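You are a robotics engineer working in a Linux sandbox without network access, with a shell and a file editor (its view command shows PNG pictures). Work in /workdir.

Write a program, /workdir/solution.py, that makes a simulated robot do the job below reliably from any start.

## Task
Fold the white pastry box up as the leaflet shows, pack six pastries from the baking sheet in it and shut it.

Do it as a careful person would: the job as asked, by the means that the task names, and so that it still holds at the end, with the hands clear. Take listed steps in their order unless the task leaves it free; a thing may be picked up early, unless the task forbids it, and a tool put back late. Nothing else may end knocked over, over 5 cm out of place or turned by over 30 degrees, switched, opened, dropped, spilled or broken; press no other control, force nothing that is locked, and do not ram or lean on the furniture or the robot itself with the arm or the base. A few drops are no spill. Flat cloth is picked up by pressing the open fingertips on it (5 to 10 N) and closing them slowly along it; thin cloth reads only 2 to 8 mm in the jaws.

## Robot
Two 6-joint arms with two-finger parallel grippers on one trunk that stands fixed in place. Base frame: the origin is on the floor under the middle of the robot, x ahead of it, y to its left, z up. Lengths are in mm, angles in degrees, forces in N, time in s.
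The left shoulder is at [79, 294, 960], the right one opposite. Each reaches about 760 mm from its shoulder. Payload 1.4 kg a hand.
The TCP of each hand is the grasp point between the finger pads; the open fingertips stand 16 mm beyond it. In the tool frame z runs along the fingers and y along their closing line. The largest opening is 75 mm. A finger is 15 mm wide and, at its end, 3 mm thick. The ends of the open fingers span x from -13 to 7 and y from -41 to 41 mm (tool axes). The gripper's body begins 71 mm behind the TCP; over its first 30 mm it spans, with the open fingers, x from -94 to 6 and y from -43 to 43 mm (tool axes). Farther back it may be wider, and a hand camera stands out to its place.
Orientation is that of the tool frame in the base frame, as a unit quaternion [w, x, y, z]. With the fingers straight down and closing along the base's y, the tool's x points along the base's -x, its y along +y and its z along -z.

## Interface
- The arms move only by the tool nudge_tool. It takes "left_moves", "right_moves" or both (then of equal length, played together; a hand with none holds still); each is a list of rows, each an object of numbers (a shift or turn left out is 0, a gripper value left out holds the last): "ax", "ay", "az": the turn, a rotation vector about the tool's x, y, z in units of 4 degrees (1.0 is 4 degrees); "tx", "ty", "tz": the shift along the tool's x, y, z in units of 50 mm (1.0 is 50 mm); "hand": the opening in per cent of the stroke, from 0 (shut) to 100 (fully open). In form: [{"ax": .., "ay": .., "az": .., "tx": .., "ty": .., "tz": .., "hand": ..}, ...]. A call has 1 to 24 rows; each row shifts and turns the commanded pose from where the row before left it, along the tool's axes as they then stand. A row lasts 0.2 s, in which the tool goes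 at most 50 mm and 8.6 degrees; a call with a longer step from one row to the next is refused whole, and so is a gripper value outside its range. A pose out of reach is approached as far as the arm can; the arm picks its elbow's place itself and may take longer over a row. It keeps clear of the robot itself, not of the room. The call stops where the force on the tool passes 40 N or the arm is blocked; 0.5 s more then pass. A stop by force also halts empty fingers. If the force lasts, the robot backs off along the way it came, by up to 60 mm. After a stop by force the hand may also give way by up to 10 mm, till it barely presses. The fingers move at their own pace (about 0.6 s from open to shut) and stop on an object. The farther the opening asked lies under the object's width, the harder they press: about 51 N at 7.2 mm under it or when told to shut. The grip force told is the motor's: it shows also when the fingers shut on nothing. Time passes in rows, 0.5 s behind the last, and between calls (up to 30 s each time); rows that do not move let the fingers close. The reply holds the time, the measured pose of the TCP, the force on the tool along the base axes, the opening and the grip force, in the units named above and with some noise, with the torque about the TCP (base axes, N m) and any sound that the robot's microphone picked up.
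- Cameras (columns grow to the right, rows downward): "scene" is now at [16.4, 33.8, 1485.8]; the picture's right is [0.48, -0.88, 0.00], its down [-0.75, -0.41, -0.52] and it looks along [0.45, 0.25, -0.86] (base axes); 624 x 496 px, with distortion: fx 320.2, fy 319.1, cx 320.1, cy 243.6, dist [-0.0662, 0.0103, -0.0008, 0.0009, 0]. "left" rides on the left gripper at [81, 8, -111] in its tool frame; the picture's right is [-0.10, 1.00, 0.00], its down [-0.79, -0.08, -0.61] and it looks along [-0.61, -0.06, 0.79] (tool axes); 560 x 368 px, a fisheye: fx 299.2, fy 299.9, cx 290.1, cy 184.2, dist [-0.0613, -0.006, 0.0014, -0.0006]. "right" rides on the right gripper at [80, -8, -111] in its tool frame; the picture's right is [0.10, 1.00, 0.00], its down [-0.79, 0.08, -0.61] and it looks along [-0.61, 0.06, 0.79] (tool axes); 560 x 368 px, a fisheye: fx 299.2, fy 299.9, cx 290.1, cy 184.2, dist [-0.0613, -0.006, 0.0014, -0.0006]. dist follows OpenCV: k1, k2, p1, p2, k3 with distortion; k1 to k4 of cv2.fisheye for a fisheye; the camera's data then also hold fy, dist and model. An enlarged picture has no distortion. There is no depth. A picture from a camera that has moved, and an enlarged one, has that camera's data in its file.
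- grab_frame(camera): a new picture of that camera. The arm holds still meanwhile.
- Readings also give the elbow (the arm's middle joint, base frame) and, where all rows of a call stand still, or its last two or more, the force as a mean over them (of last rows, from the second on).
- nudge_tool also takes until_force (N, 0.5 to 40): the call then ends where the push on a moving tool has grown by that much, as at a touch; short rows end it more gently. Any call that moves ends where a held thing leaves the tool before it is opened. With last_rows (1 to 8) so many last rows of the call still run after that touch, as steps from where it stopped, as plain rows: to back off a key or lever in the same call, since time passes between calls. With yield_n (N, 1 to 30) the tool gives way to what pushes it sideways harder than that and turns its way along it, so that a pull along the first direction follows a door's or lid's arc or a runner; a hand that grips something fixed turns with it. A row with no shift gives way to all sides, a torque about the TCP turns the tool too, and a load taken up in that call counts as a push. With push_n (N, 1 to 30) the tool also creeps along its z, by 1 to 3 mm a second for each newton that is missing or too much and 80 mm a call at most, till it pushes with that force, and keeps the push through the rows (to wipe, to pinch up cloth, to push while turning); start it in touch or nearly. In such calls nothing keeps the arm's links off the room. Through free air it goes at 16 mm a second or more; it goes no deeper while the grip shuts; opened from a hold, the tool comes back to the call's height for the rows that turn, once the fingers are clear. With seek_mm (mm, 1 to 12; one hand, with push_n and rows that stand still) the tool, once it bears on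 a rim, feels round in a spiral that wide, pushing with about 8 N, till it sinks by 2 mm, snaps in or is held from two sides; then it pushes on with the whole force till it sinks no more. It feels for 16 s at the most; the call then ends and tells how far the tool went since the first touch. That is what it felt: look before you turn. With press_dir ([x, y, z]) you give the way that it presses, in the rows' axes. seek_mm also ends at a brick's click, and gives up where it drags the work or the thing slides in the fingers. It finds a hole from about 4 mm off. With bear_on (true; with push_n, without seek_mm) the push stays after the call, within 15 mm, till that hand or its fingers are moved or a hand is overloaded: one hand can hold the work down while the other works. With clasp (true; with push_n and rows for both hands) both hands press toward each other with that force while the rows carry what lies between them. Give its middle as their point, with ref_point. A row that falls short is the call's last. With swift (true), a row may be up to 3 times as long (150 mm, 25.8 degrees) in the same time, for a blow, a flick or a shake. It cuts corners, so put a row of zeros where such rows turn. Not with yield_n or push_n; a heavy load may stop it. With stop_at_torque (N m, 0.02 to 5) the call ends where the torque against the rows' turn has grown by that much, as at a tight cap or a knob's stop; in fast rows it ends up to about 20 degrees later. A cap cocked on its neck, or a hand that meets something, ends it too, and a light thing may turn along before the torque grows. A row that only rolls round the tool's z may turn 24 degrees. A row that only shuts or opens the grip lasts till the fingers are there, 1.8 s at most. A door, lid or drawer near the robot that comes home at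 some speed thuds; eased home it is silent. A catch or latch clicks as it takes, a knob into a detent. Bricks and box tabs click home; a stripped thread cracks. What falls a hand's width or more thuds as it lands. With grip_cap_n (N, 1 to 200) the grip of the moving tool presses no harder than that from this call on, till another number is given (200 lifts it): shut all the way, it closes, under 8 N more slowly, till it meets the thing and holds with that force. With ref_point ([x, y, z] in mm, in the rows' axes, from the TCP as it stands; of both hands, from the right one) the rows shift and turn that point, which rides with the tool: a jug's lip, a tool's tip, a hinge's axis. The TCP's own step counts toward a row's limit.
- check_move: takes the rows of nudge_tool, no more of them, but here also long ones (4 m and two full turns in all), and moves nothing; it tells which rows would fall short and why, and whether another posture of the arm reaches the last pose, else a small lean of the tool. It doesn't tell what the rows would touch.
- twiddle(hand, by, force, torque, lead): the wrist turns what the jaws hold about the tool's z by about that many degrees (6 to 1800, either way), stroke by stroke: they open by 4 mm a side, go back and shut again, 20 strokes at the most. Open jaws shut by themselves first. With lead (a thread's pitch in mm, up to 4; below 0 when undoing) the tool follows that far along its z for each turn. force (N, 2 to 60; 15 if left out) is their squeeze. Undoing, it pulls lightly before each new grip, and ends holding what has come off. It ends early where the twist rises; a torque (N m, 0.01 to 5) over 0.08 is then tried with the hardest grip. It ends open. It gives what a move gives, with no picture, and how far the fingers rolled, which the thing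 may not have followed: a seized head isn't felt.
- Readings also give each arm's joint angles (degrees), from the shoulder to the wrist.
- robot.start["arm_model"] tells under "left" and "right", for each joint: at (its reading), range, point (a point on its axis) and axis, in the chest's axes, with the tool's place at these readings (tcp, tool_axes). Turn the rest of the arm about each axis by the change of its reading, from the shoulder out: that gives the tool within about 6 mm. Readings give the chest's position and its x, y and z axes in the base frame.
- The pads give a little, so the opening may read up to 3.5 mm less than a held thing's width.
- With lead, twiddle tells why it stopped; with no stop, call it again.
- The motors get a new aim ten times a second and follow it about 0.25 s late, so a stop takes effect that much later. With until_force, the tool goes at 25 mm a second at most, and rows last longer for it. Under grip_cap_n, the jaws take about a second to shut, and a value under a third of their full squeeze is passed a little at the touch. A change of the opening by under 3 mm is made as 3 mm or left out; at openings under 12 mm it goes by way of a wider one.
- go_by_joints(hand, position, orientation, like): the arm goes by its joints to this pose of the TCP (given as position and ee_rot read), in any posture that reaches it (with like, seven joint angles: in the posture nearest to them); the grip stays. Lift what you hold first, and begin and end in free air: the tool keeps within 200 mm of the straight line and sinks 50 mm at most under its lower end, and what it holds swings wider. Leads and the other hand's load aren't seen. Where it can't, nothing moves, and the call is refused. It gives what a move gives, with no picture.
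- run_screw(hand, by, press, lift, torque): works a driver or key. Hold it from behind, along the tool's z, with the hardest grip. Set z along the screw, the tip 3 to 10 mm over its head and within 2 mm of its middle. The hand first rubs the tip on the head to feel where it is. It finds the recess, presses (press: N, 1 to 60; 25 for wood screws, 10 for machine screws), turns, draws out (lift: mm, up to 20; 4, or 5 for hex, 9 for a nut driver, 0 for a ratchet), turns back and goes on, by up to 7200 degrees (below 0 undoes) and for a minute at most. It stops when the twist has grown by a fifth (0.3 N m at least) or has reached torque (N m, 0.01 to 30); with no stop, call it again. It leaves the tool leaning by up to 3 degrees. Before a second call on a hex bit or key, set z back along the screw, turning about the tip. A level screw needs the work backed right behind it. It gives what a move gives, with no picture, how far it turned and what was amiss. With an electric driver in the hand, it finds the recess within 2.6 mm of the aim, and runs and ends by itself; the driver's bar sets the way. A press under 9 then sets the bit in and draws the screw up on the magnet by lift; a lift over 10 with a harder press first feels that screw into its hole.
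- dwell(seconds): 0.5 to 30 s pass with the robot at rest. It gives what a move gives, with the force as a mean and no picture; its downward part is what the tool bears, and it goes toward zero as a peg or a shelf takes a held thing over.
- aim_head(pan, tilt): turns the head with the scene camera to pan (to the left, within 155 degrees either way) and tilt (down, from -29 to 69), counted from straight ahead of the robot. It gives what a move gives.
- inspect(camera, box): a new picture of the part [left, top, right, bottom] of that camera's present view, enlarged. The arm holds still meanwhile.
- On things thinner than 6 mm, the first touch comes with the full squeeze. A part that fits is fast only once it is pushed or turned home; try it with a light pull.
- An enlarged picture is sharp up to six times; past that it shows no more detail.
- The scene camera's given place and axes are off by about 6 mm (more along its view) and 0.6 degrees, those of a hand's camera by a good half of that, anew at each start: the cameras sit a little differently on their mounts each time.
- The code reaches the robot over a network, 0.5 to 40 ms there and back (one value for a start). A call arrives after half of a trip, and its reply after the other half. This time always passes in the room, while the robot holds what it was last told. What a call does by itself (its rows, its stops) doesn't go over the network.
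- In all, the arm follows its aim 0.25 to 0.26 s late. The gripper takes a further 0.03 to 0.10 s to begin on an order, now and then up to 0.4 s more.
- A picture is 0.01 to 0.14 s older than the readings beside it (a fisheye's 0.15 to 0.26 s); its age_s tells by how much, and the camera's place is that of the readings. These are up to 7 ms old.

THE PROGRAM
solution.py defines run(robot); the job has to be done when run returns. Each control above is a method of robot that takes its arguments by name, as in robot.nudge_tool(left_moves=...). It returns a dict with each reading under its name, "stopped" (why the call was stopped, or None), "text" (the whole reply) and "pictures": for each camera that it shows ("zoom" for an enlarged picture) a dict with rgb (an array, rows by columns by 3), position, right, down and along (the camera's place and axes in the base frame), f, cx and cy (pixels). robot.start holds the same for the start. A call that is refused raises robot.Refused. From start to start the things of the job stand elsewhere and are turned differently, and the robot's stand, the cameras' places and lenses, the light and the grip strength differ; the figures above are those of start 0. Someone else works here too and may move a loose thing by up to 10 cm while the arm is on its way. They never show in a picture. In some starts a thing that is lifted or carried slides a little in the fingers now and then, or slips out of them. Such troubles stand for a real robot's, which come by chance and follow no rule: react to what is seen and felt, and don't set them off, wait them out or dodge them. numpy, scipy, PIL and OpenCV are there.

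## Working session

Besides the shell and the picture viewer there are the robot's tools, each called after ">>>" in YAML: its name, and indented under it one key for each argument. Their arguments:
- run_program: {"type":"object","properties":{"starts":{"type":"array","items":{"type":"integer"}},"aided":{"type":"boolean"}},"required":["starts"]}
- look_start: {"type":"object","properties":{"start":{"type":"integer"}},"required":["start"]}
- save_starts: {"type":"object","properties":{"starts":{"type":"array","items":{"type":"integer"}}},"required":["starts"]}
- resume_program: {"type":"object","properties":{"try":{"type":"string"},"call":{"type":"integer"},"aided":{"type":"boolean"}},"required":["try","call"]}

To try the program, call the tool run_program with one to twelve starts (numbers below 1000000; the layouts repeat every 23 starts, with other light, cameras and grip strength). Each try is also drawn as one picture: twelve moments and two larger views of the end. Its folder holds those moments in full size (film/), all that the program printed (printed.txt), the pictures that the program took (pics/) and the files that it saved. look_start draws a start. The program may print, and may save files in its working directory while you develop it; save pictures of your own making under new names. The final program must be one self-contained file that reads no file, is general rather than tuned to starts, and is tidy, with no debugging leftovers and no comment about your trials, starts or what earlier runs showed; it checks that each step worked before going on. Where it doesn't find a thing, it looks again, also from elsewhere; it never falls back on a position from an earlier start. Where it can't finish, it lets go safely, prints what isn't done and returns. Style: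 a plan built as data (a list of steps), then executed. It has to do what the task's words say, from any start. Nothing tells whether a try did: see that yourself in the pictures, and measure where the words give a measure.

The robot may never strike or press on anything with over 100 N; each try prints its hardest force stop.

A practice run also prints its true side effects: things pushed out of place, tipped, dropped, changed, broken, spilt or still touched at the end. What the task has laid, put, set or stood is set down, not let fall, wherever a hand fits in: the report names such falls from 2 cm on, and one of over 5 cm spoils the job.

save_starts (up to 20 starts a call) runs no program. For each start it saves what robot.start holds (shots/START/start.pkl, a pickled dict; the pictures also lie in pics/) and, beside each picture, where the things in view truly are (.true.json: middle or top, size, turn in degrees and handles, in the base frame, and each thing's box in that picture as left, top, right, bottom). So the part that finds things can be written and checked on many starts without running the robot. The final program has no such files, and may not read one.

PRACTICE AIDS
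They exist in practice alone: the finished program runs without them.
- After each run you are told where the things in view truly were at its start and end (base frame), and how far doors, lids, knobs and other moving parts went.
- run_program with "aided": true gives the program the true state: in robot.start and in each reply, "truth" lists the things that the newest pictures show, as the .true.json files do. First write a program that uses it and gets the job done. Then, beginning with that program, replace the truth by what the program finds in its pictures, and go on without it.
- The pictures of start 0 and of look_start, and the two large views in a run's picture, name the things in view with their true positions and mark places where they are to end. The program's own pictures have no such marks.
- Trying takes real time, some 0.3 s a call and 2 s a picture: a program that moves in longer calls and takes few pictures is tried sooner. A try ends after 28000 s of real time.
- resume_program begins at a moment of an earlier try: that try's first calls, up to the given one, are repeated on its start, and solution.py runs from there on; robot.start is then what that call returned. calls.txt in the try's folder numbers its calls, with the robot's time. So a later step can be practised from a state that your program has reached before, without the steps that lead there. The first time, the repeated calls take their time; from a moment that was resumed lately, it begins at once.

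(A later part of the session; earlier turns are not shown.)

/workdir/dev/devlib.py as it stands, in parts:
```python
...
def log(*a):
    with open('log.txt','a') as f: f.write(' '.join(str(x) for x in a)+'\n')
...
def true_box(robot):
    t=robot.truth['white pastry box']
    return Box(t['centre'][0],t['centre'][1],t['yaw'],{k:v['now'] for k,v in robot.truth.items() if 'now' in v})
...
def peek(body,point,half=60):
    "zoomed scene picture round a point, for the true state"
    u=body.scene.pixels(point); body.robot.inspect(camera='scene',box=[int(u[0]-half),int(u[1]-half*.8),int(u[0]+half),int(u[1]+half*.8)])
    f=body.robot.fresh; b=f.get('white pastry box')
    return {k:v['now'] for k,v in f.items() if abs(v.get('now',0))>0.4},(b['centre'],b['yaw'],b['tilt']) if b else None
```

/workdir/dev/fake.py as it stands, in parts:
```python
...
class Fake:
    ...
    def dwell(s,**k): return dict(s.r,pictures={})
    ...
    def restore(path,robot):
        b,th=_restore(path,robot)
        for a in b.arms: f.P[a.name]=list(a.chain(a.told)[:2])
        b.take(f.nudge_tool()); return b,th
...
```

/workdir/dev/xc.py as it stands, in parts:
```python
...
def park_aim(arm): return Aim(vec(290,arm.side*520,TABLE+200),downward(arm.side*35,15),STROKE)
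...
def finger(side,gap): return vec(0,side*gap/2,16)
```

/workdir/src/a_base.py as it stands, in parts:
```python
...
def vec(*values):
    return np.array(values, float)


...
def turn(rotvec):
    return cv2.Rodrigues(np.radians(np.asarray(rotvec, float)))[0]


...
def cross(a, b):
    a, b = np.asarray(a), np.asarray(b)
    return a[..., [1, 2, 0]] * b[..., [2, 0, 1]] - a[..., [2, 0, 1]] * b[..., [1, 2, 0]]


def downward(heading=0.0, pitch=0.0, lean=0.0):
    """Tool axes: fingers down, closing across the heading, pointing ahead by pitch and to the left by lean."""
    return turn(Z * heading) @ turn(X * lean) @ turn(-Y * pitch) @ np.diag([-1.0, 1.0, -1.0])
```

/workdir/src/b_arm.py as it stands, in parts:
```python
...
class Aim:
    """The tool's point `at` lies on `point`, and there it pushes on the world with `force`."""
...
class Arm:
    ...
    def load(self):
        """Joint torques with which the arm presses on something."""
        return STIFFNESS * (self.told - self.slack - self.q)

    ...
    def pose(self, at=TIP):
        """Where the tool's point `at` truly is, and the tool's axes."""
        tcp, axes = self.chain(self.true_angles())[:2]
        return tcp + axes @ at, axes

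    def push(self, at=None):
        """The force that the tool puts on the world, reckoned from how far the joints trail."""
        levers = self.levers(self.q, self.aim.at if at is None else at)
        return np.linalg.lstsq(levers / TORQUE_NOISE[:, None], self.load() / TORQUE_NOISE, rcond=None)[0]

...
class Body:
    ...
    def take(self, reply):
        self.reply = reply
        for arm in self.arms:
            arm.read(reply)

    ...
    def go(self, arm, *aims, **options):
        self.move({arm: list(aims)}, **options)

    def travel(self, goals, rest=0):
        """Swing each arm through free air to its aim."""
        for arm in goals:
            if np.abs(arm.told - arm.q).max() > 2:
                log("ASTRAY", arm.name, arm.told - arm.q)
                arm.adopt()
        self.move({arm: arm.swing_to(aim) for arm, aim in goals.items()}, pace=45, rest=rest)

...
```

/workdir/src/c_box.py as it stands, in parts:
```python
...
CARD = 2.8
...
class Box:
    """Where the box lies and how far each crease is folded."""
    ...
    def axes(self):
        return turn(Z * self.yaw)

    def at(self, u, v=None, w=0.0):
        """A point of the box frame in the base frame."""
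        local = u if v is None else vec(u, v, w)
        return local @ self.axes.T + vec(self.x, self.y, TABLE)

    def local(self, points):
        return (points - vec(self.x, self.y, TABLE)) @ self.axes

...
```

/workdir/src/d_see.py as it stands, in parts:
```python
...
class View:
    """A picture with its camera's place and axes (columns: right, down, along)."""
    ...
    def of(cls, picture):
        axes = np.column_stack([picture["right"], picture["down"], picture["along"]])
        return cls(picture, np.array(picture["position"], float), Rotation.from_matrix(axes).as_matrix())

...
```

```bash
cd /workdir; cat dev/devlib.py dev/xc.py dev/x1.py dev/mk dev/fake.py
```

```text
# ---- development helpers
import pickle, os, json, time
np.set_printoptions(precision=1,suppress=True,linewidth=220)
def log(*a):
    with open('log.txt','a') as f: f.write(' '.join(str(x) for x in a)+'\n')
class Counted:
    def __init__(s,robot,n=0): s._r=robot; s.n=n; s.start=robot.start; s.Refused=robot.Refused; s.truth={}; s.note(robot.start)
    def note(s,r):
        s.fresh={}
        for t in r.get('truth') or []:
            n=t['name']; n=n[17:] if n.startswith('white pastry box ') else n
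            s.truth[n]=t; s.fresh[n]=t
    def __getattr__(s,k):
        f=getattr(s._r,k)
        def g(**kw):
            s.n+=1; r=f(**kw)
            if r.get('pictures'): s.note(r)
            return r
        return g
    def __getstate__(s): return {}
    def __setstate__(s,d): pass
def true_box(robot):
    t=robot.truth['white pastry box']
    return Box(t['centre'][0],t['centre'][1],t['yaw'],{k:v['now'] for k,v in robot.truth.items() if 'now' in v})
def checkpoint(name,body,**things):
    r=body.robot; body.robot=None; rep=body.reply; body.reply=None
    d=dict(n=r.n,truth=r.truth,arms=[{k:(vars(v) if isinstance(v,Aim) else v) for k,v in vars(a).items()} for a in body.arms],things=things)
    pickle.dump(d,open(f'ck_{name}.pkl','wb')); body.robot=r; body.reply=rep; log('CHECKPOINT',name,'call',r.n)
def restore(path,robot):
    d=pickle.load(open(path,'rb')); body=Body.__new__(Body); arms=[]
    for v in d['arms']:
        a=Arm.__new__(Arm); vars(a).update(v); a.aim=Aim(**v['aim']); arms.append(a)
    body.left,body.right=arms; body.arms=tuple(arms); body.robot=Counted(robot,d['n']); body.robot.truth=d['truth']; body.reply=robot.start
    return body,d['things']
def peek(body,point,half=60):
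    "zoomed scene picture round a point, for the true state"
    u=body.scene.pixels(point); body.robot.inspect(camera='scene',box=[int(u[0]-half),int(u[1]-half*.8),int(u[0]+half),int(u[1]+half*.8)])
    f=body.robot.fresh; b=f.get('white pastry box')
    return {k:v['now'] for k,v in f.items() if abs(v.get('now',0))>0.4},(b['centre'],b['yaw'],b['tilt']) if b else None
def calibration_aims(arm,box,count=8):
    rng=np.random.default_rng(1); found=[]
    for _ in range(1500):
        seen=box.at(rng.uniform(-60,60),rng.uniform(-110,110),0); away=seen-arm.points[0]
        axes=downward(np.degrees(np.arctan2(away[1],away[0]))+rng.uniform(-75,75),rng.uniform(-20,30),rng.uniform(-50,50))
        along=axes@arm.camera[1][:,2]; camera=seen-along*rng.uniform(220,330)
        aim=Aim(camera+axes@(TIP-arm.camera[0]),axes,STROKE)
        hand=np.vstack(hand_parts(STROKE)+[arm.camera[0],vec(-44,0,-180)])@axes.T+aim.tcp()
        if hand[:,2].min()<TABLE+55 or hand[:,0].min()<210 or hand[:,0].max()>600 or along[2]>-.55: continue
        q=arm.angles_for(aim,None,12)
        if q is not None: found.append((aim,q[0]))
        if len(found)>=80: break
    Q=np.array([q for _,q in found]); pick=[int(np.argmin(np.linalg.norm(Q-Q.mean(0),axis=1)))]
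    while len(pick)<count: pick.append(int(np.argmax(np.min([np.linalg.norm(Q-Q[i],axis=1) for i in pick],axis=0))))
    order=[pick.pop(0)]
    while pick: order.append(pick.pop(int(np.argmin([np.abs(Q[i]-Q[order[-1]]).max() for i in pick]))))
    return [found[i][0] for i in order]
def park_aim(arm): return Aim(vec(290,arm.side*520,TABLE+200),downward(arm.side*35,15),STROKE)
def calibrate(body,box):
    sightings=[]; known=np.zeros(27); true=box
    for arm in body.arms:
        aims=calibration_aims(arm,box)
        body.travel({arm:aims[0].shifted(Z*70)})
        for aim in aims:
            body.travel({arm:aim},rest=1); shot=hand_shot(body,arm)
            v=shot.view(arm.offset,arm.mount); v=replace(v,place=box.at(true.local(v.place)),axes=box.axes@true.axes.T@v.axes)
            fitted,info,good,n=fit_view(v,box,[10,10,10,3,3,3])
            if good>=100 and good>=.8*n:
                root=np.linalg.cholesky(np.linalg.inv(np.linalg.inv(info)+np.diag([.6]*3+[.15]*3)**2)).T
                sightings.append((shot,fitted,root))
            log(arm.name,good,n,fitted.place-v.place,turn_of(fitted.axes@v.axes.T),'miss',arm.miss())
        body.travel({arm:aims[0].shifted(Z*70)}); body.travel({arm:park_aim(arm)})
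    known,errors,true,rms=fit_arms(body.arms,sightings,box,known)
    for arm in body.arms:
        arm.offset,arm.mount=errors[arm]; arm.aim=Aim(*arm.pose(),arm.gap); log(arm.name,arm.offset,arm.mount)
    log('box',true,'rms',rms,'n',len(sightings))
    return true
def finger(side,gap): return vec(0,side*gap/2,16)
def pinch_test(body,box,sg,ub,N,top,close,face):
    L=body.left; log('TEST',sg,ub,N,close); name=('right' if sg>0 else 'left')+' side'
    out=box.axes@X*sg; ax=cross(out,Z); g=144.6-ub; P=box.at(sg*ub,0,CARD+1)
    R0=downward(box.yaw+90); s=np.sign(R0[:,1]@out)
    def A(phi,gap,geo,N,dz=0,du=0): return Aim(P+Z*dz+out*du,turn(ax*phi)@R0,gap,finger(-s,geo),-Z*N)
    def rep(tag,look=True):
        r=peek(body,box.at(sg*110,0,10)) if look else ({},)
        log(tag,'gap',L.gap,'grip',body.reply['left_gripper_force'],'base f',box.local(L.pose(finger(-s,L.gap))[0]),'edge f',box.local(L.pose(finger(s,L.gap))[0]),'F',box.axes.T@L.push(),*r); return r[0].get(name,0)
    th=0; go=min(75,g+7)
    body.go(L,A(-3,go,go-2,0,60))
    for k in range(4):
        p0=-np.degrees(2.8/go)-.7
        body.go(L,A(p0,go,go,0,6))
        body.go(L,A(p0,go,go,0),A(p0,go,go,N),pace=6); rep('press',False)
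        g=101.5+43.1*np.cos(np.radians(th))-ub
        body.go(L,A(p0-.3,g-15,g,N),rest=3,grip_cap_n=9); rep('grip',False); g=L.gap
        cl=close+(6 if th>5 else 0)+(8 if th>20 else 0)
        L.aim.gap=g-1
        body.go(L,A(top,g-1-cl,g-cl,N,0,close-2),pace=30,grip_cap_n=200); rep('lift')
        body.go(L,A(top,g,g-cl+8,N*.5,0,close-2),A(top,go,go,0,0,close-2),pace=15,rest=1); rep('open')
        body.go(L,A(top,go,go,0,5,0),A(-3,go,go,0,6),pace=20); th=rep('back')
        if th>30: break
    body.go(L,A(-3,go,go,0,60))
    if th<25 or not face: return
    t=true_box(body.robot); box=Box(404.7+t.x-400,185.4+t.y-192,t.yaw-1); H=box.at(sg*101.5,0,1.4)
    def B(th,gap,N=0,r=20): return Aim(H,turn(ax*(th-90))@R0,gap,vec(0,0,16+r),-Z*N)
    for over in(90,110,125,140):
        th0=max(th,50); E=H+turn(ax*th)@out*43; R=turn(ax*(th0-90))@R0
        body.go(L,Aim(E,R,30,vec(0,0,50)),Aim(E,R,30,vec(0,0,1)),pace=20)
        body.go(L,Aim(E,R,0,vec(0,0,1)),rest=4,grip_cap_n=25); rep('pinch')
        body.go(L,B(th0,0,4,28),B(over,0,4,28),pace=20); rep(f'over {over}')
        if over==110: body.take(body.robot.dwell(seconds=10))
        body.go(L,B(over,0,0,28),pace=20)
        body.go(L,B(over,70,0,28),rest=3); rep('open')
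        body.go(L,B(over,70,0,70)); th=rep('away')
    body.take(body.robot.dwell(seconds=20)); rep('later')
def run(robot):
    body,th=restore('/workdir/runs/020_start20/ck_cal.pkl',robot); box=Box(*th['box']); sc=th['scene']; body.scene=View.of(sc)
    body.travel({body.left:Aim(box.at(100,0,80),downward(box.yaw+90),60)})
    pinch_test(body,box,1,84,17,32,13,False)
    body.go(body.left,Aim(box.at(-100,0,80),downward(box.yaw+90),60))
    t=true_box(body.robot); box=Box(404.7+t.x-400,185.4+t.y-192,t.yaw-1)
    pinch_test(body,box,-1,80,17,32,16,True)
    body.travel({body.left:park_aim(body.left)}); log(peek(body,box.at(0,30,0),90))
#!/bin/bash
cd /workdir; cat src/[a-d]_*.py dev/devlib.py $(for f in "$@"; do echo dev/$f; done) > solution.py; python3 -c "import ast,sys;exec(compile(open('solution.py').read(),'solution.py','exec'))" && echo built
import pickle,numpy as np,json,sys,os,time
from scipy.spatial.transform import Rotation as Ro
class Fake:
    "ideal kinematic robot, to try the rows offline"
    class Refused(Exception): pass
    def __init__(s,n,poses=None):
        s.start=pickle.load(open(f'/workdir/shots/{n}/start.pkl','rb')); s.calls=0; s.rows=0
        s.start['truth']=json.load(open(f'/workdir/shots/{n}/pics/000_scene.true.json'))['things']
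        s.r=dict(s.start,stopped=None,text=''); s.P={};s.M={}
        for h in('left','right'):
            w,x,y,z=s.r[h+'_ee_rot']; R=Ro.from_quat([x,y,z,w]).as_matrix(); p=np.array(s.r[h+'_position'],float); s.P[h]=[p,R]; c=s.start['pictures'][h]
            s.M[h]={k:R.T@(c[k]-(p if k=='position' else 0)) for k in('position','right','down','along')}
    def nudge_tool(s,**kw):
        s.calls+=1; n=0
        for h in('left','right'):
            p,R=s.P[h]; rows=kw.get(h+'_moves',[]); n=max(n,len(rows)); assert len(rows)<=24
            for r in rows:
                t=np.array([r.get(k,0) for k in('tx','ty','tz')])*50.; a=np.array([r.get(k,0) for k in('ax','ay','az')])*4.
                assert np.linalg.norm(t)<=50 and np.linalg.norm(a)<=8.6,(t,a)
                p=p+R@t; R=R@Ro.from_rotvec(np.radians(a)).as_matrix()
                if 'hand' in r: s.r[h+'_finger_gap']=r['hand']*.75
            s.P[h]=[p,R]; x,y,z,w=Ro.from_matrix(R).as_quat(); s.r[h+'_position']=p; s.r[h+'_ee_rot']=[w,x,y,z]
        s.rows+=n; s.r['time_s']+=.5+.2*n
        return dict(s.r,pictures={})
    def dwell(s,**k): return dict(s.r,pictures={})
    def aim_head(s,**k): return dict(s.r,pictures={})
    def grab_frame(s,camera):
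        c=dict(s.start['pictures'][camera])
        if camera!='scene':
            p,R=s.P[camera]
            for k,v in s.M[camera].items(): c[k]=R@v+(p if k=='position' else 0)
        return dict(pictures={camera:c},truth=s.start['truth'],text='',stopped=None)
    def inspect(s,camera,box): return dict(pictures={'zoom':s.grab_frame(camera)['pictures'][camera]},truth=s.start['truth'],text='',stopped=None)
if __name__=='__main__':
    os.makedirs('/tmp/dry',exist_ok=True); os.chdir('/tmp/dry'); open('log.txt','w')
    exec(open('/workdir/solution.py').read())
    def _read(self,reply):
        w,x,y,z=reply[self.name+'_ee_rot']; self.note(np.array(reply[self.name+'_position'],float),Rotation.from_quat([x,y,z,w]).as_matrix(),self.told if hasattr(self,'told') else np.array(reply[self.name+'_joint angles'],float)[JOINTS]); self.gap=float(reply[self.name+'_finger_gap'])
    Arm.read=_read
    f=Fake(int(sys.argv[1])); _restore=restore
    def restore(path,robot):
        b,th=_restore(path,robot)
        for a in b.arms: f.P[a.name]=list(a.chain(a.told)[:2])
        b.take(f.nudge_tool()); return b,th
    t=time.time(); run(f); print('dry ok',f.calls,'calls',f.rows,'rows',round(f.r['time_s']),'s; cpu',round(time.time()-t,1))
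```

View /workdir/start0/pics/000_scene.png

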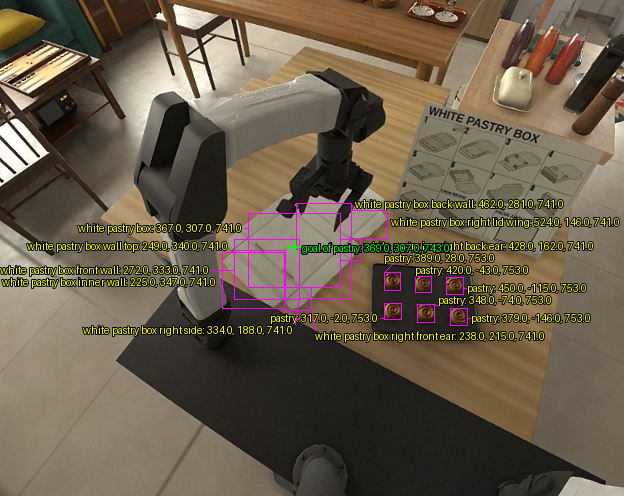

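```bash
cd /workdir; ls runs/002_start1 runs/002_start1/pics runs/004_start0 runs/004_start0/pics | head -80; cat runs/026_start20/log.txt | head -40; python3 -c "
import json
d=json.load(open('shots/0/pics/000_scene.true.json'))
for t in d['things']: print(t)
"
```

```text
runs/002_start1:
pics

runs/002_start1/pics:
000_left.json
000_left.png
000_right.json
000_right.png
000_scene.json
000_scene.png

runs/004_start0:
calls.txt
film
film.png
pics
printed.txt
solution.py

runs/004_start0/pics:
000_left.json
000_left.png
000_right.json
000_right.png
000_scene.json
000_scene.png
002_scene.json
002_scene.png
003_zoom.json
003_zoom.png
004_zoom.json
004_zoom.png
005_zoom.json
005_zoom.png
006_zoom.json
006_zoom.png
007_zoom.json
007_zoom.png
008_zoom.json
008_zoom.png
009_zoom.json
009_zoom.png
010_zoom.json
010_zoom.png
011_zoom.json
011_zoom.png
012_zoom.json
012_zoom.png
013_zoom.json
013_zoom.png
TEST 1 84 17 13
press gap 66.9 grip 0.0 base f [84.7 -2.2  4.6] edge f [151.6  -2.5   1.9] F [ -1.2   0.3 -17. ] {}
grip gap 55.9 grip 7.8 base f [88.9 -1.7  4.8] edge f [144.8  -1.9   2.3] F [ -1.2   0.2 -17.1] {}
lift gap 41.0 grip 0.1 base f [93.3 -0.   6.3] edge f [128.3  -0.1  27.7] F [  0.2  -0.4 -18.4] {} ([400.0, 193.0, 741.0], -70.0, 0)
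open gap 67.8 grip 0.1 base f [96.7 -2.4  5.8] edge f [153.6  -2.3  42.6] F [-0.6  0.2 -0.6] {} ([401.0, 192.0, 742.0], -70.0, 0)
back gap 67.8 grip 0.1 base f [83.  -0.9 10.1] edge f [150.7  -0.8   6.5] F [-0.  -0.1  0.1] {} ([401.0, 192.0, 742.0], -70.0, 0)
press gap 67.3 grip 0.1 base f [84.6  0.1  4.5] edge f [151.8   0.1   1.8] F [ -1.1   0.1 -16.9] {}
grip gap 58.3 grip 9.5 base f [86.5  1.5  4.8] edge f [144.7   1.5   2.1] F [ -1.    0.1 -17.2] {}
lift gap 44.6 grip 0.1 base f [92.8  1.5  6.1] edge f [130.7   1.3  29.6] F [  0.2  -0.4 -18.7] {} ([401.0, 192.0, 741.0], -70.0, 0)
open gap 67.1 grip 0.1 base f [98.9 -1.5  7.9] edge f [155.2  -1.7  44.3] F [-0.   0.5 -1.3] {} ([402.0, 191.0, 742.0], -70.0, 0)
back gap 67.1 grip 0.0 base f [83.4 -1.4 10.3] edge f [150.4  -1.2   6.4] F [ 0.1  0.2 -0.2] {} ([402.0, 191.0, 742.0], -70.0, 0)
press gap 66.7 grip 0.1 base f [84.4 -1.3  4.3] edge f [151.1  -1.3   1.6] F [ -1.2   0.1 -16.8] {}
grip gap 60.0 grip 7.5 base f [86.3 -0.   4.9] edge f [146.3   0.1   2.2] F [ -1.2   0.1 -17.1] {}
lift gap 45.8 grip 0.0 base f [91.5  1.3  6.1] edge f [130.7   1.2  29.8] F [  0.7  -0.4 -18.9] {} ([402.0, 191.0, 741.0], -70.0, 0)
open gap 67.3 grip 0.1 base f [98.8  2.4 10.1] edge f [155.4   1.9  46.6] F [ 0.8  0.2 -2.2] {} ([402.0, 190.0, 742.0], -70.0, 0)
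back gap 67.3 grip 0.0 base f [81.9 -1.3  9.1] edge f [149.1  -1.4   5.2] F [ 0.2 -0.1  0.4] {} ([402.0, 190.0, 742.0], -70.0, 0)
press gap 66.9 grip 0.0 base f [83.6 -0.8  4.6] edge f [150.4  -0.9   1.9] F [ -1.2   0.1 -16.9] {}
grip gap 58.9 grip 7.9 base f [87.3  0.4  4.8] edge f [146.1   0.4   2.4] F [ -1.3   0.1 -17. ] {}
lift gap 44.6 grip 0.1 base f [93.   2.8  6.4] edge f [131.    2.4  29.6] F [  0.3  -0.6 -18.3] {} ([402.0, 193.0, 741.0], -70.0, 0)
open gap 67.3 grip 0.0 base f [97.4 -0.8  7.1] edge f [154.2  -1.4  43.1] F [ 0.3  0.2 -0.9] {} ([403.0, 193.0, 742.0], -70.0, 0)
back gap 67.3 grip 0.0 base f [82.7 -2.1  9.4] edge f [149.8  -2.1   5.3] F [0.2 0.  0.2] {} ([403.0, 193.0, 742.0], -70.0, 0)
TEST -1 80 17 16
press gap 71.1 grip 0.1 base f [-83.6  -2.3   3.6] edge f [-154.6   -2.1    1. ] F [ -0.4  -0.6 -17.2] {}
grip gap 63.1 grip 11.0 base f [-84.4  -2.4   3.7] edge f [-147.5   -2.     1.3] F [ -0.2  -0.4 -17.8] {}
lift gap 45.6 grip 0.0 base f [-89.9  -2.1   5.6] edge f [-128.8   -2.    29.2] F [ -1.5   0.2 -17.9] {} ([403.0, 193.0, 741.0], -70.0, 0)
open gap 71.6 grip 0.1 base f [-99.3  -4.7   5.1] edge f [-159.3   -3.9   44.2] F [0.8 0.1 0.2] {} ([402.0, 195.0, 741.0], -70.0, 0)
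back gap 71.6 grip 0.1 base f [-80.8   0.6   8.3] edge f [-152.3    1.1    4.9] F [ 0.1 -0.1  0.9] {} ([402.0, 195.0, 742.0], -70.0, 0)
press gap 71.4 grip 0.0 base f [-82.8  -1.9   3.8] edge f [-154.1   -1.6    1.1] F [ -0.4  -0.6 -17.1] {}
grip gap 65.5 grip 10.8 base f [-83.4  -2.1   3.9] edge f [-148.8   -1.7    1.2] F [ -0.2  -0.5 -17.7] {}
lift gap 47.9 grip 0.1 base f [-89.5  -1.5   5.2] edge f [-130.6   -1.4   29.9] F [ -1.5   0.1 -17.7] {} ([402.0, 194.0, 741.0], -70.0, 0)
open gap 71.4 grip 0.0 base f [-99.   -4.    5.1] edge f [-158.8   -2.9   44.1] F [ 0.8  0.4 -0.3] {} ([401.0, 196.0, 742.0], -70.0, 0)
back gap 71.6 grip 0.0 base f [-80.   -1.3   9. ] edge f [-151.5   -0.6    5.3] F [-0.1 -0.1  0.9] {} ([401.0, 196.0, 742.0], -70.0, 0)
press gap 71.2 grip 0.2 base f [-81.4  -0.6   3.8] edge f [-152.6   -0.3    1.2] F [ -0.5  -0.6 -16.7] {}
grip gap 66.7 grip 11.8 base f [-82.5  -0.9   3.8] edge f [-149.2   -0.4    1.5] F [ -0.1  -0.5 -17.5] {}
lift gap 51.1 grip 0.1 base f [-89.8  -0.3   5.2] edge f [-133.6   -0.4   31.6] F [ -1.4  -0.1 -17.6] {} ([402.0, 194.0, 741.0], -70.0, 0)
open gap 71.8 grip 0.0 base f [-97.5  -1.8   5.5] edge f [-157.9   -1.4   44.3] F [ 0.5 -0.2 -0.3] {} ([401.0, 195.0, 742.0], -70.0, 0)
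back gap 71.8 grip 0.1 base f [-80.4  -0.3   8. ] edge f [-152.1    0.2    4.5] F [-0.1 -0.1  1.2] {} ([401.0, 195.0, 742.0], -70.0, 0)
press gap 71.6 grip 0.1 base f [-81.4  -1.2   3.6] edge f [-152.9   -0.8    0.9] F [ -0.6  -0.6 -16.7] {}
grip gap 67.6 grip 9.4 base f [-81.1  -1.7   3.7] edge f [-148.7   -1.1    1. ] F [ -0.3  -0.5 -17.1] {}
lift gap 49.0 grip 0.2 base f [-88.2  -0.5   5.3] edge f [-130.2   -0.8   30.4] F [ -1.7   0.1 -17.9] {} ([402.0, 194.0, 741.0], -70.0, 0)
{'name': 'white pastry box', 'centre': [367.0, 307.0, 741.0], 'size': [203.0, 153.0, 3.0], 'yaw': -106.0, 'tilt': 0, 'foot_top_z': [740.0, 743.0], 'box': [248, 213, 340, 287]}
{'name': 'pastry', 'centre': [379.0, -146.0, 753.0], 'size': [43.0, 42.0, 19.0], 'yaw': 140.0, 'tilt': 0, 'foot_top_z': [744.0, 763.0], 'box': [450, 308, 467, 325]}
{'name': 'white pastry box inside', 'top': [369.0, 307.0, 743.0], 'size': [176.0, 116.0], 'yaw': -106.0}
{'name': 'pastry', 'centre': [450.0, -115.0, 753.0], 'size': [43.0, 42.0, 19.0], 'yaw': -2.0, 'tilt': 0, 'foot_top_z': [744.0, 763.0], 'box': [446, 277, 463, 294]}
{'name': 'pastry', 'centre': [420.0, -43.0, 753.0], 'size': [43.0, 42.0, 19.0], 'yaw': 89.0, 'tilt': 0, 'foot_top_z': [744.0, 763.0], 'box': [415, 276, 431, 292]}
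{'name': 'pastry', 'centre': [317.0, -2.0, 753.0], 'size': [43.0, 42.0, 19.0], 'yaw': 67.0, 'tilt': 0, 'foot_top_z': [744.0, 763.0], 'box': [384, 303, 401, 319]}
{'name': 'pastry', 'centre': [389.0, 28.0, 753.0], 'size': [43.0, 42.0, 19.0], 'yaw': -26.0, 'tilt': 0, 'foot_top_z': [744.0, 763.0], 'box': [384, 272, 400, 290]}
{'name': 'pastry', 'centre': [348.0, -74.0, 753.0], 'size': [43.0, 42.0, 19.0], 'yaw': -33.0, 'tilt': 0, 'foot_top_z': [744.0, 763.0], 'box': [417, 304, 434, 322]}
{'name': 'white pastry box right side', 'centre': [334.0, 188.0, 741.0], 'moves': 'turns', 'axis': [-0.96, 0.27, 0.0], 'pivot': [340.0, 209.0, 741.0], 'now': 0.0, 'shut_open': [90.0, 0.0], 'box': [299, 250, 351, 298]}
{'name': 'white pastry box right front ear', 'centre': [238.0, 215.0, 741.0], 'handles': [[219.0, 225.0, 741.0]], 'moves': 'turns', 'axis': [0.27, 0.96, 0.0], 'pivot': [264.0, 207.0, 741.0], 'now': -0.0, 'shut_open': [90.0, 0.0], 'box': [284, 287, 311, 310]}
{'name': 'white pastry box right back ear', 'centre': [428.0, 162.0, 741.0], 'handles': [[447.0, 162.0, 741.0]], 'moves': 'turns', 'axis': [-0.27, -0.96, 0.0], 'pivot': [405.0, 168.0, 741.0], 'now': 0.0, 'shut_open': [90.0, 0.0], 'box': [340, 239, 360, 260]}
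{'name': 'white pastry box front wall', 'centre': [272.0, 333.0, 741.0], 'moves': 'turns', 'axis': [0.27, 0.96, 0.0], 'pivot': [293.0, 328.0, 741.0], 'now': -0.0, 'shut_open': [90.0, 0.0], 'box': [234, 239, 299, 299]}
{'name': 'white pastry box back wall', 'centre': [462.0, 281.0, 741.0], 'moves': 'turns', 'axis': [-0.27, -0.96, 0.0], 'pivot': [441.0, 286.0, 741.0], 'now': -0.0, 'shut_open': [90.0, 0.0], 'box': [296, 203, 351, 249]}
{'name': 'white pastry box wall top', 'centre': [249.0, 340.0, 741.0], 'moves': 'turns', 'axis': [0.27, 0.96, 0.0], 'pivot': [252.0, 339.0, 741.0], 'now': -0.0, 'shut_open': [90.0, 0.0], 'box': [234, 250, 285, 299]}
{'name': 'white pastry box inner wall', 'centre': [225.0, 347.0, 741.0], 'handles': [[212.0, 350.0, 741.0]], 'moves': 'turns', 'axis': [0.27, 0.96, 0.0], 'pivot': [245.0, 341.0, 741.0], 'now': 0.0, 'shut_open': [90.0, 0.0], 'box': [222, 252, 284, 308]}
{'name': 'white pastry box right lid wing', 'centre': [524.0, 146.0, 741.0], 'handles': [[530.0, 133.0, 741.0]], 'moves': 'turns', 'axis': [-0.96, 0.27, 0.0], 'pivot': [526.0, 162.0, 741.0], 'now': 0.0, 'shut_open': [90.0, 0.0], 'box': [351, 210, 387, 239]}
```

```bash
cd /workdir; cat dev/mont.py; cd dev; python3 mont.py 004 3 0.7 '00[3-8]_zoom.png'
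```

```text
import sys,glob
from PIL import Image,ImageDraw
def mont(files,cols=3,out='/tmp/m.png',scale=1.0):
    ims=[Image.open(f).convert('RGB') for f in files]
    w=int(max(i.width for i in ims)*scale);h=int(max(i.height for i in ims)*scale)
    W=Image.new('RGB',(w*cols,h*((len(ims)+cols-1)//cols)))
    for k,(i,f) in enumerate(zip(ims,files)):
        i=i.resize((int(i.width*scale),int(i.height*scale)),Image.LANCZOS); ImageDraw.Draw(i).text((3,3),f.split('/')[-1],fill=(255,255,0))
        W.paste(i,(w*(k%cols),h*(k//cols)))
    W.save(out)
if __name__=='__main__':
    run=sorted(glob.glob('/workdir/runs/*'))[-1] if sys.argv[1]=='-' else glob.glob('/workdir/runs/%s*'%sys.argv[1])[0]
    cols=int(sys.argv[2]); scale=float(sys.argv[3]); files=[]
    for pat in sys.argv[4:]:
        files+=[f for f in sorted(glob.glob(run+'/pics/'+pat+'.png')) if '/000_' not in f or pat.startswith('000')] or sorted(glob.glob(run+'/'+pat+'.png'))
    mont(files,cols,scale=scale); print(run,len(files))Traceback (most recent call last):
  File "/workdir/dev/mont.py", line 16, in <module>
    mont(files,cols,scale=scale); print(run,len(files))
    ~~~~^^^^^^^^^^^^^^^^^^^^^^^^
  File "/workdir/dev/mont.py", line 5, in mont
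    w=int(max(i.width for i in ims)*scale);h=int(max(i.height for i in ims)*scale)
          ~~~^^^^^^^^^^^^^^^^^^^^^^
ValueError: max() iterable argument is empty
```

View /tmp/m.png

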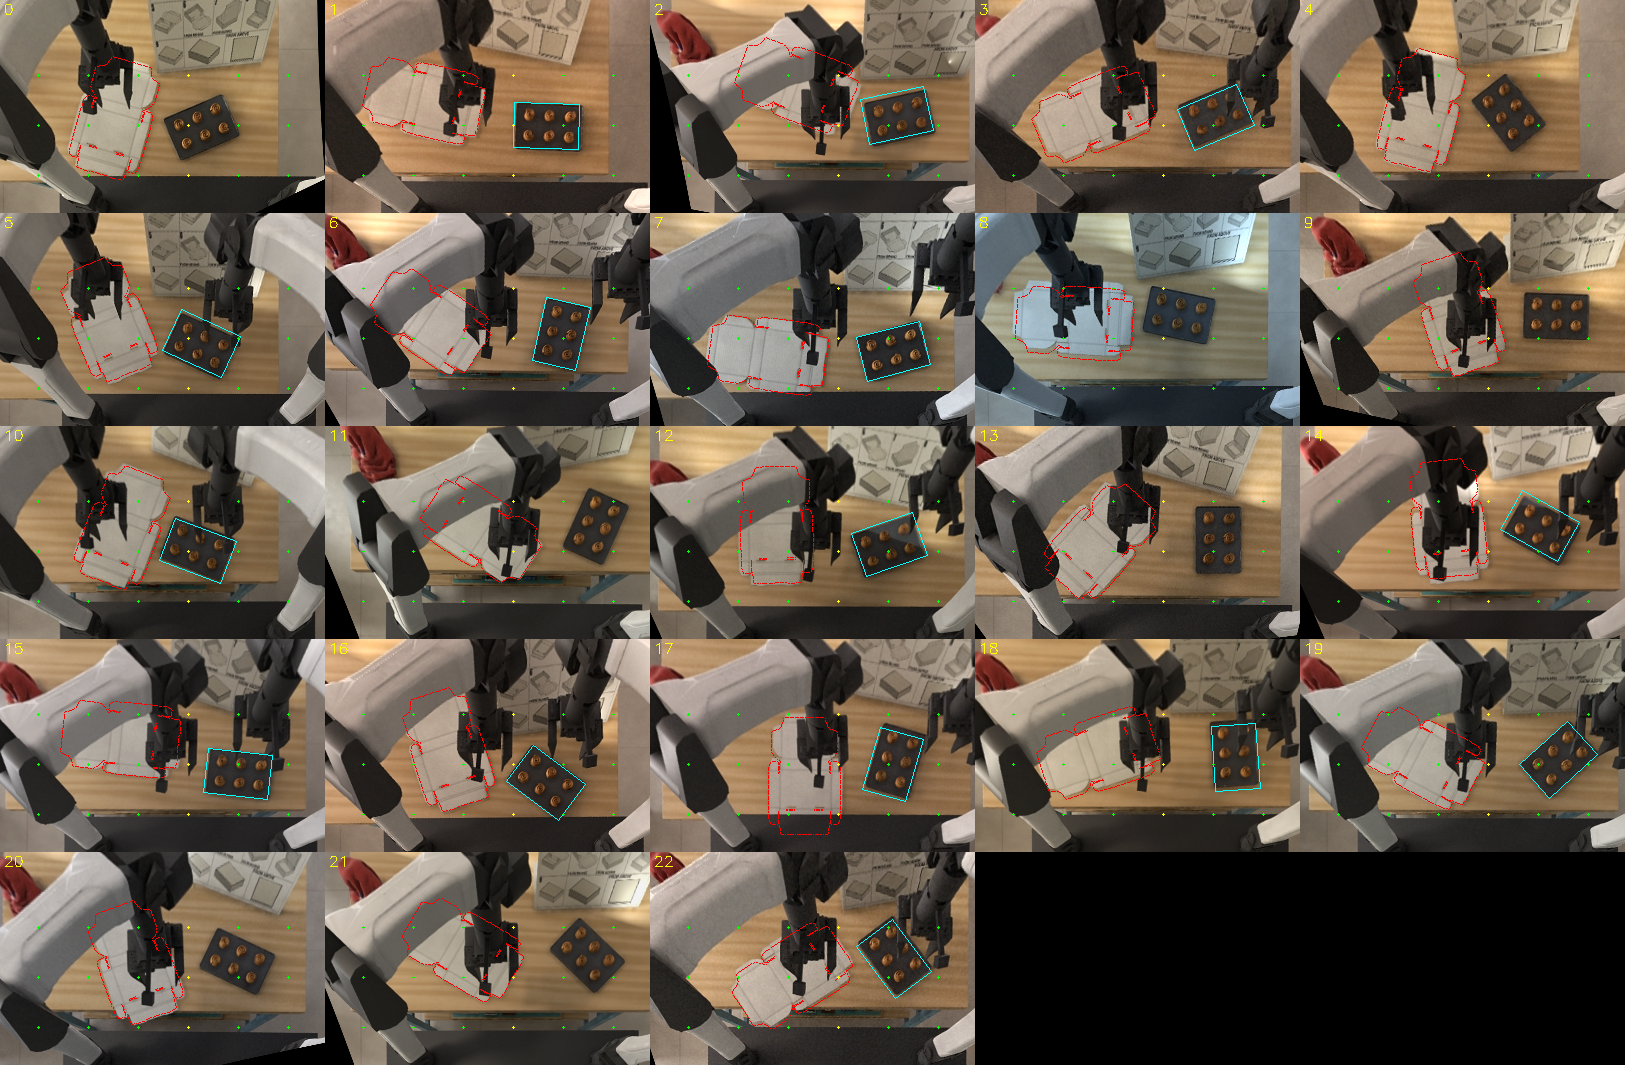

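```bash
cd /workdir/dev; python3 mont.py 004 3 0.8 '00[3-8]_zoom'
```

```text
/workdir/runs/004_start0 6
```

View /tmp/m.png

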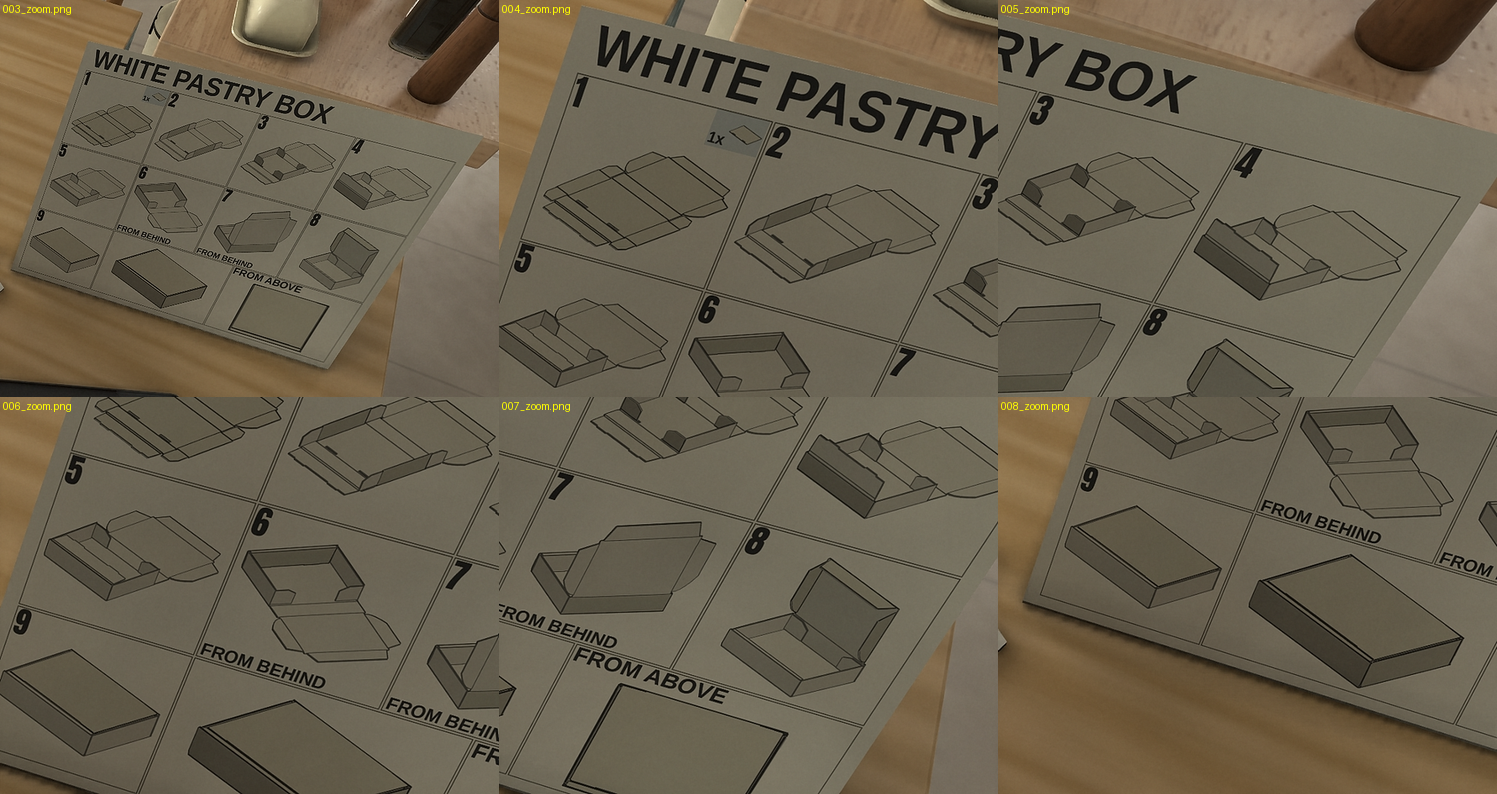

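```bash
cd /workdir; for r in 023 024; do echo == $r; sed -n '/^def finger/,$p' runs/${r}_start20/solution.py; cut -c1-190 runs/${r}_start20/log.txt | head -14; done
```

```text
== 023
def finger(side,gap): return vec(0,side*gap/2,16)
def pinch_test(body,box,sg,ub,cap,N,top):
    L=body.left; log('TEST',sg,ub,cap,N); name=('right' if sg>0 else 'left')+' side'
    out=box.axes@X*sg; ax=cross(out,Z); g=144.6-ub; P=box.at(sg*ub,0,CARD+1)
    R0=downward(box.yaw+90); s=np.sign(R0[:,1]@out)
    def A(phi,gap,geo,N,dz=0): return Aim(P+Z*dz,turn(ax*phi)@R0,gap,finger(-s,geo),-Z*N)
    def rep(tag,look=True):
        r=peek(body,box.at(sg*110,0,10)) if look else ({},)
        log(tag,'gap',L.gap,'grip',body.reply['left_gripper_force'],'base f',box.local(L.pose(finger(-s,L.gap))[0]),'edge f',box.local(L.pose(finger(s,L.gap))[0]),'F',box.axes.T@L.push(),*r); return r[0].get(name,0)
    body.go(L,A(-3,75,73,0,60))
    body.go(L,A(-3,75,73,0,8))
    body.go(L,A(-3,75,73,0),A(-3,75,73,N),pace=5)
    th=0
    for k in range(4):
        g=101.5+43.1*np.cos(np.radians(th))-ub
        body.go(L,A(-2,g-25,g,N),rest=2,grip_cap_n=cap); rep('grip',False)
        body.go(L,A(top,g-25,g-10,N),pace=30); rep('lift')
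        body.go(L,A(top,75,75,N),A(-2,75,75,N),pace=30); th=rep('back')
        if th>45: break
    body.go(L,A(-2,75,75,0),pace=15); body.go(L,A(-2,75,75,0,60)); rep('away')
    t=true_box(body.robot); box=Box(404.7+t.x-400,185.4+t.y-192,t.yaw-1); H=box.at(sg*101.5,0,1.4)
    def B(th,gap,N=0,r=20): return Aim(H,turn(ax*(th-90))@R0,gap,vec(0,0,16+r),-Z*N)
    for over in(90,105,115,125,80,125):
        th0=max(th,65)
        body.go(L,B(th0,40,0,60),B(th0,40))
        body.go(L,B(th0,0),rest=4,grip_cap_n=25); rep('pinch')
        body.go(L,B(th0,0,3),B(over,0,3),pace=20); rep(f'over {over}')
        body.go(L,B(over,0,0),pace=20)
        body.go(L,B(over-10,45),rest=2); th=rep('open')
        body.go(L,B(over-10,45,0,60))
    body.take(body.robot.dwell(seconds=20)); rep('later')
def run(robot):
    body,th=restore('/workdir/runs/020_start20/ck_cal.pkl',robot); box=Box(*th['box']); sc=th['scene']; body.scene=View.of(sc)
    body.travel({body.left:Aim(box.at(-100,0,80),downward(box.yaw+90),60)})
    pinch_test(body,box,-1,76,12,20,30)
    body.travel({body.left:park_aim(body.left)}); log(peek(body,box.at(0,30,0),90))
TEST -1 76 12 20
grip gap 69.7 grip 15.6 base f [-75.9  -2.6   4. ] edge f [-145.6   -2.2    1.7] F [ -0.9  -0.3 -20.7] {}
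lift gap 48.8 grip 0.1 base f [-76.8  -2.6   5.5] edge f [-119.4   -2.7   29.5] F [ -1.2   0.3 -19.8] {'left side': 6.5} ([400.0, 194.0, 741.0], -71.0, 0)
back gap 75.0 grip 0.1 base f [-78.4  -1.    4.4] edge f [-153.4   -0.4    2.4] F [ -0.6  -0.7 -20.7] {'left side': 6.5} ([400.0, 194.0, 741.0], -71.0, 0)
grip gap 69.0 grip 14.4 base f [-77.5  -1.7   4.1] edge f [-146.5   -1.2    2.1] F [ -0.7  -0.5 -20.8] {}
lift gap 58.3 grip 6.1 base f [-79.9  -2.6   6. ] edge f [-130.1   -2.1   35.6] F [ -0.6  -0.1 -20.2] {'left side': 57.8} ([400.0, 194.0, 741.0], -71.0, 0)
back gap 75.0 grip 0.0 base f [-83.   -0.5   4.4] edge f [-157.9    0.1    3.3] F [ -0.1  -1.  -21.4] {'left side': 25.1} ([401.0, 191.0, 741.0], -70.0, 0)
grip gap 58.5 grip 10.8 base f [-82.9  -0.7   3.9] edge f [-141.4   -0.5    2.9] F [ -0.4  -0.5 -21.2] {}
lift gap 45.0 grip 4.1 base f [-85.1  -1.2   6. ] edge f [-123.8   -0.9   29. ] F [ -0.1  -0.2 -19.1] {'left side': 73.8} ([401.0, 192.0, 741.0], -70.0, 0)
back gap 74.9 grip 0.1 base f [-86.4  -0.2   4.6] edge f [-161.3    1.     5.1] F [  0.6  -1.  -22. ] {'left side': 34.4} ([403.0, 189.0, 741.0], -70.0, 0)
grip gap 58.7 grip 0.0 base f [-87.6   0.2   4.5] edge f [-146.3    0.6    4.7] F [  0.5  -0.8 -22.2] {}
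== 024
def finger(side,gap): return vec(0,side*gap/2,16)
def pinch_test(body,box,sg,ub,cap,N,top):
    L=body.left; log('TEST',sg,ub,cap,N); name=('right' if sg>0 else 'left')+' side'
    out=box.axes@X*sg; ax=cross(out,Z); g=144.6-ub; P=box.at(sg*ub,0,CARD+1)
    R0=downward(box.yaw+90); s=np.sign(R0[:,1]@out)
    def A(phi,gap,geo,N,dz=0): return Aim(P+Z*dz,turn(ax*phi)@R0,gap,finger(-s,geo),-Z*N)
    def rep(tag,look=True):
        r=peek(body,box.at(sg*110,0,10)) if look else ({},)
        log(tag,'gap',L.gap,'grip',body.reply['left_gripper_force'],'base f',box.local(L.pose(finger(-s,L.gap))[0]),'edge f',box.local(L.pose(finger(s,L.gap))[0]),'F',box.axes.T@L.push(),*r); return r[0].get(name,0)
    body.go(L,A(-3,75,73,0,60))
    body.go(L,A(-3,75,73,0,8))
    body.go(L,A(-3,75,73,0),A(-3,75,73,N),pace=5)
    th=0
    for k in range(3):
        g=101.5+43.1*np.cos(np.radians(th))-ub
        body.go(L,A(-2,g-25,g,N),rest=2,grip_cap_n=cap); rep('grip',False)
        body.go(L,A(top,g-25,g-10,N),pace=30); rep('lift')
        body.go(L,A(top,75,75,N),rest=2); rep('open'); body.go(L,A(-2,75,75,N),pace=20); th=rep('back')
        if th>45: break
    body.go(L,A(-2,75,75,0),pace=15); body.go(L,A(-2,75,75,0,60)); rep('away')
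    t=true_box(body.robot); box=Box(404.7+t.x-400,185.4+t.y-192,t.yaw-1); H=box.at(sg*101.5,0,1.4)
    def B(th,gap,N=0,r=20): return Aim(H,turn(ax*(th-90))@R0,gap,vec(0,0,16+r),-Z*N)
    for over in(90,110,125,140):
        th0=max(th,50); E=H+turn(ax*th)@out*43; R=turn(ax*(th0-90))@R0
        body.go(L,Aim(E,R,30,vec(0,0,50)),Aim(E,R,30,vec(0,0,1)),pace=20)
        body.go(L,Aim(E,R,0,vec(0,0,1)),rest=4,grip_cap_n=25); rep('pinch')
        body.go(L,B(th0,0,4,28),B(over,0,4,28),pace=20); rep(f'over {over}')
        if over==110: body.take(body.robot.dwell(seconds=10))
        body.go(L,B(over,0,0,28),pace=20)
        body.go(L,B(over,70,0,28),rest=3); rep('open')
        body.go(L,B(over,70,0,70)); th=rep('away')
    body.take(body.robot.dwell(seconds=20)); rep('later')
def run(robot):
    body,th=restore('/workdir/runs/020_start20/ck_cal.pkl',robot); box=Box(*th['box']); sc=th['scene']; body.scene=View.of(sc)
    body.travel({body.left:Aim(box.at(-100,0,80),downward(box.yaw+90),60)})
    pinch_test(body,box,-1,76,12,17,30)
    body.travel({body.left:park_aim(body.left)}); log(peek(body,box.at(0,30,0),90))
TEST -1 76 12 17
grip gap 69.2 grip 10.1 base f [-76.9  -3.    3.7] edge f [-146.    -2.7    1.8] F [ -0.7  -0.3 -17.4] {}
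lift gap 50.2 grip 0.1 base f [-77.8  -2.5   5.6] edge f [-121.4   -2.5   30.5] F [ -0.9   0.3 -16.9] {'left side': 1.2} ([400.0, 194.0, 741.0], -71.0, 0)
open gap 74.3 grip 0.1 base f [-79.1  -1.8   5.4] edge f [-142.9   -1.4   43.6] F [ -0.4  -0.3 -17.2] {'left side': 1.2} ([400.0, 194.0, 741.0], -71.0, 0)
back gap 75.0 grip 0.1 base f [-79.2  -1.7   4.2] edge f [-154.2   -1.     2.9] F [ -0.2  -0.6 -17.6] {'left side': 1.2} ([400.0, 194.0, 741.0], -71.0, 0)
grip gap 67.6 grip 9.2 base f [-79.8  -2.2   3.9] edge f [-147.4   -1.7    2.3] F [ -0.4  -0.4 -17.9] {}
lift gap 48.6 grip 0.1 base f [-80.7  -2.    5.4] edge f [-122.8   -2.    29.7] F [ -0.6   0.  -16.3] {'left side': 1.3} ([399.0, 195.0, 741.0], -71.0, 0)
open gap 73.7 grip 0.2 base f [-82.5  -1.4   5.3] edge f [-145.3   -0.7   43.8] F [  0.   -0.6 -16.8] {'left side': 1.3} ([399.0, 195.0, 741.0], -71.0, 0)
back gap 74.5 grip 0.1 base f [-81.9  -0.9   4.1] edge f [-156.4   -0.     3.8] F [  0.3  -0.6 -18. ] {'left side': 1.3} ([399.0, 195.0, 741.0], -71.0, 0)
grip gap 67.1 grip 8.9 base f [-82.   -1.4   4. ] edge f [-149.1   -0.7    2.9] F [ -0.   -0.5 -18.2] {}
lift gap 45.8 grip 0.2 base f [-82.9  -0.9   5.3] edge f [-122.4   -0.8   28.5] F [ -0.3   0.1 -16.2] {'left side': 1.5} ([399.0, 196.0, 741.0], -71.0, 0)
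open gap 73.9 grip 0.0 base f [-83.5  -1.    5.5] edge f [-146.4   -0.1   44.2] F [  0.2  -0.4 -16.9] {'left side': 1.5} ([399.0, 196.0, 741.0], -71.0, 0)
back gap 74.7 grip 0.1 base f [-83.8  -0.4   4. ] edge f [-158.5    0.4    3.4] F [  0.3  -0.8 -18.4] {'left side': 1.5} ([399.0, 196.0, 741.0], -71.0, 0)
away gap 74.7 grip 0.0 base f [-76.3   1.2  65.3] edge f [-151.     1.3   62.7] F [ 0.4  0.1 -1.2] {'left side': 1.5} ([399.0, 196.0, 742.0], -71.0, 0)
```

```bash
cd /workdir; cat > dev/x1.py <<'EOF'
def gauge(body):
    t=true_box(body.robot); return Box(404.7+t.x-400,185.4+t.y-192,t.yaw-1,t.folds)
def pinch_test(body,L,sg,strokes,overs):
    box=gauge(body); name=('right' if sg>0 else 'left')+' side'; log('TEST',name,L.name)
    out=box.axes@X*sg; ax=cross(out,Z)
    R0=downward(box.yaw+90); s=np.sign(R0[:,1]@out)
    def rep(tag,look=True):
        r=peek(body,box.at(sg*110,0,10)) if look else ({},)
        log(tag,'gap',L.gap,'grip',body.reply[L.name+'_gripper_force'],'base f',box.local(L.pose(finger(-s,L.gap))[0]),'edge f',box.local(L.pose(finger(s,L.gap))[0]),'F',box.axes.T@L.push(),*r); return r[0].get(name,0)
    th=0
    body.travel({L:Aim(box.at(sg*110,0,80),R0,60)})
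    for k in range(strokes):
        box=gauge(body)
        ub,cap,N,top=(93,15,19,33) if th<5 else (80,12,17,30)
        P=box.at(sg*ub,0,CARD+1); g=101.5+43.1*np.cos(np.radians(th))-ub; go=min(75,g+8)
        def A(phi,gap,geo,N,dz=0,du=0): return Aim(P+Z*dz+out*du,turn(ax*phi)@R0,gap,finger(-s,geo),-Z*N)
        body.go(L,A(-4,go,go,0,8))
        body.go(L,A(-4,go,go,0),A(-4,go,go,N),pace=5); rep('press',False)
        body.go(L,A(-3,g-15,g,N),rest=2,grip_cap_n=cap); rep('grip',False)
        body.go(L,A(top,g-15,g-(3 if th<5 else 10),N),pace=30); rep('lift')
        body.go(L,A(top,go,go,N*.6),A(top,go,go,0),pace=15,rest=1)
        body.go(L,A(top,go,go,0,40)); th=rep('away')
        body.go(L,A(-4,go,go,0,50))
        if th>22: break
    if th<12: return
    def B(th,gap,N=0,r=20): return Aim(H,turn(ax*(th-90))@R0,gap,vec(0,0,16+r),-Z*N)
    for over in overs:
        box=gauge(body); H=box.at(sg*101.5,0,1.4)
        th0=max(th,45); E=H+turn(ax*th)@out*43; R=turn(ax*(th0-90))@R0
        body.go(L,Aim(E+Z*20,R,26,vec(0,0,50)))
        body.go(L,Aim(E,R,26,vec(0,0,30)),Aim(E,R,26,vec(0,0,3)),pace=20)
        body.go(L,Aim(E,R,0,vec(0,0,3)),rest=4,grip_cap_n=25); rep('pinch')
        body.go(L,B(th0,0,4,30),B(over,0,4,30),pace=20); rep(f'over {over}')
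        if over==111: body.take(body.robot.dwell(seconds=15))
        body.go(L,B(over,0,0,30),pace=20)
        body.go(L,B(over,75,0,30),rest=3); rep('open')
        body.go(L,B(over,75,0,70)); th=rep('away')
    body.take(body.robot.dwell(seconds=30)); rep('later')
def run(robot):
    body,th=restore('/workdir/runs/020_start20/ck_cal.pkl',robot); body.scene=View.of(th['scene'])
    pinch_test(body,body.left,-1,4,(70,90,110,111,130,130,148))
    body.travel({body.left:park_aim(body.left)}); log(peek(body,gauge(body).at(0,30,0),90))
EOF
dev/mk xc.py x1.py
```

```text
built
```

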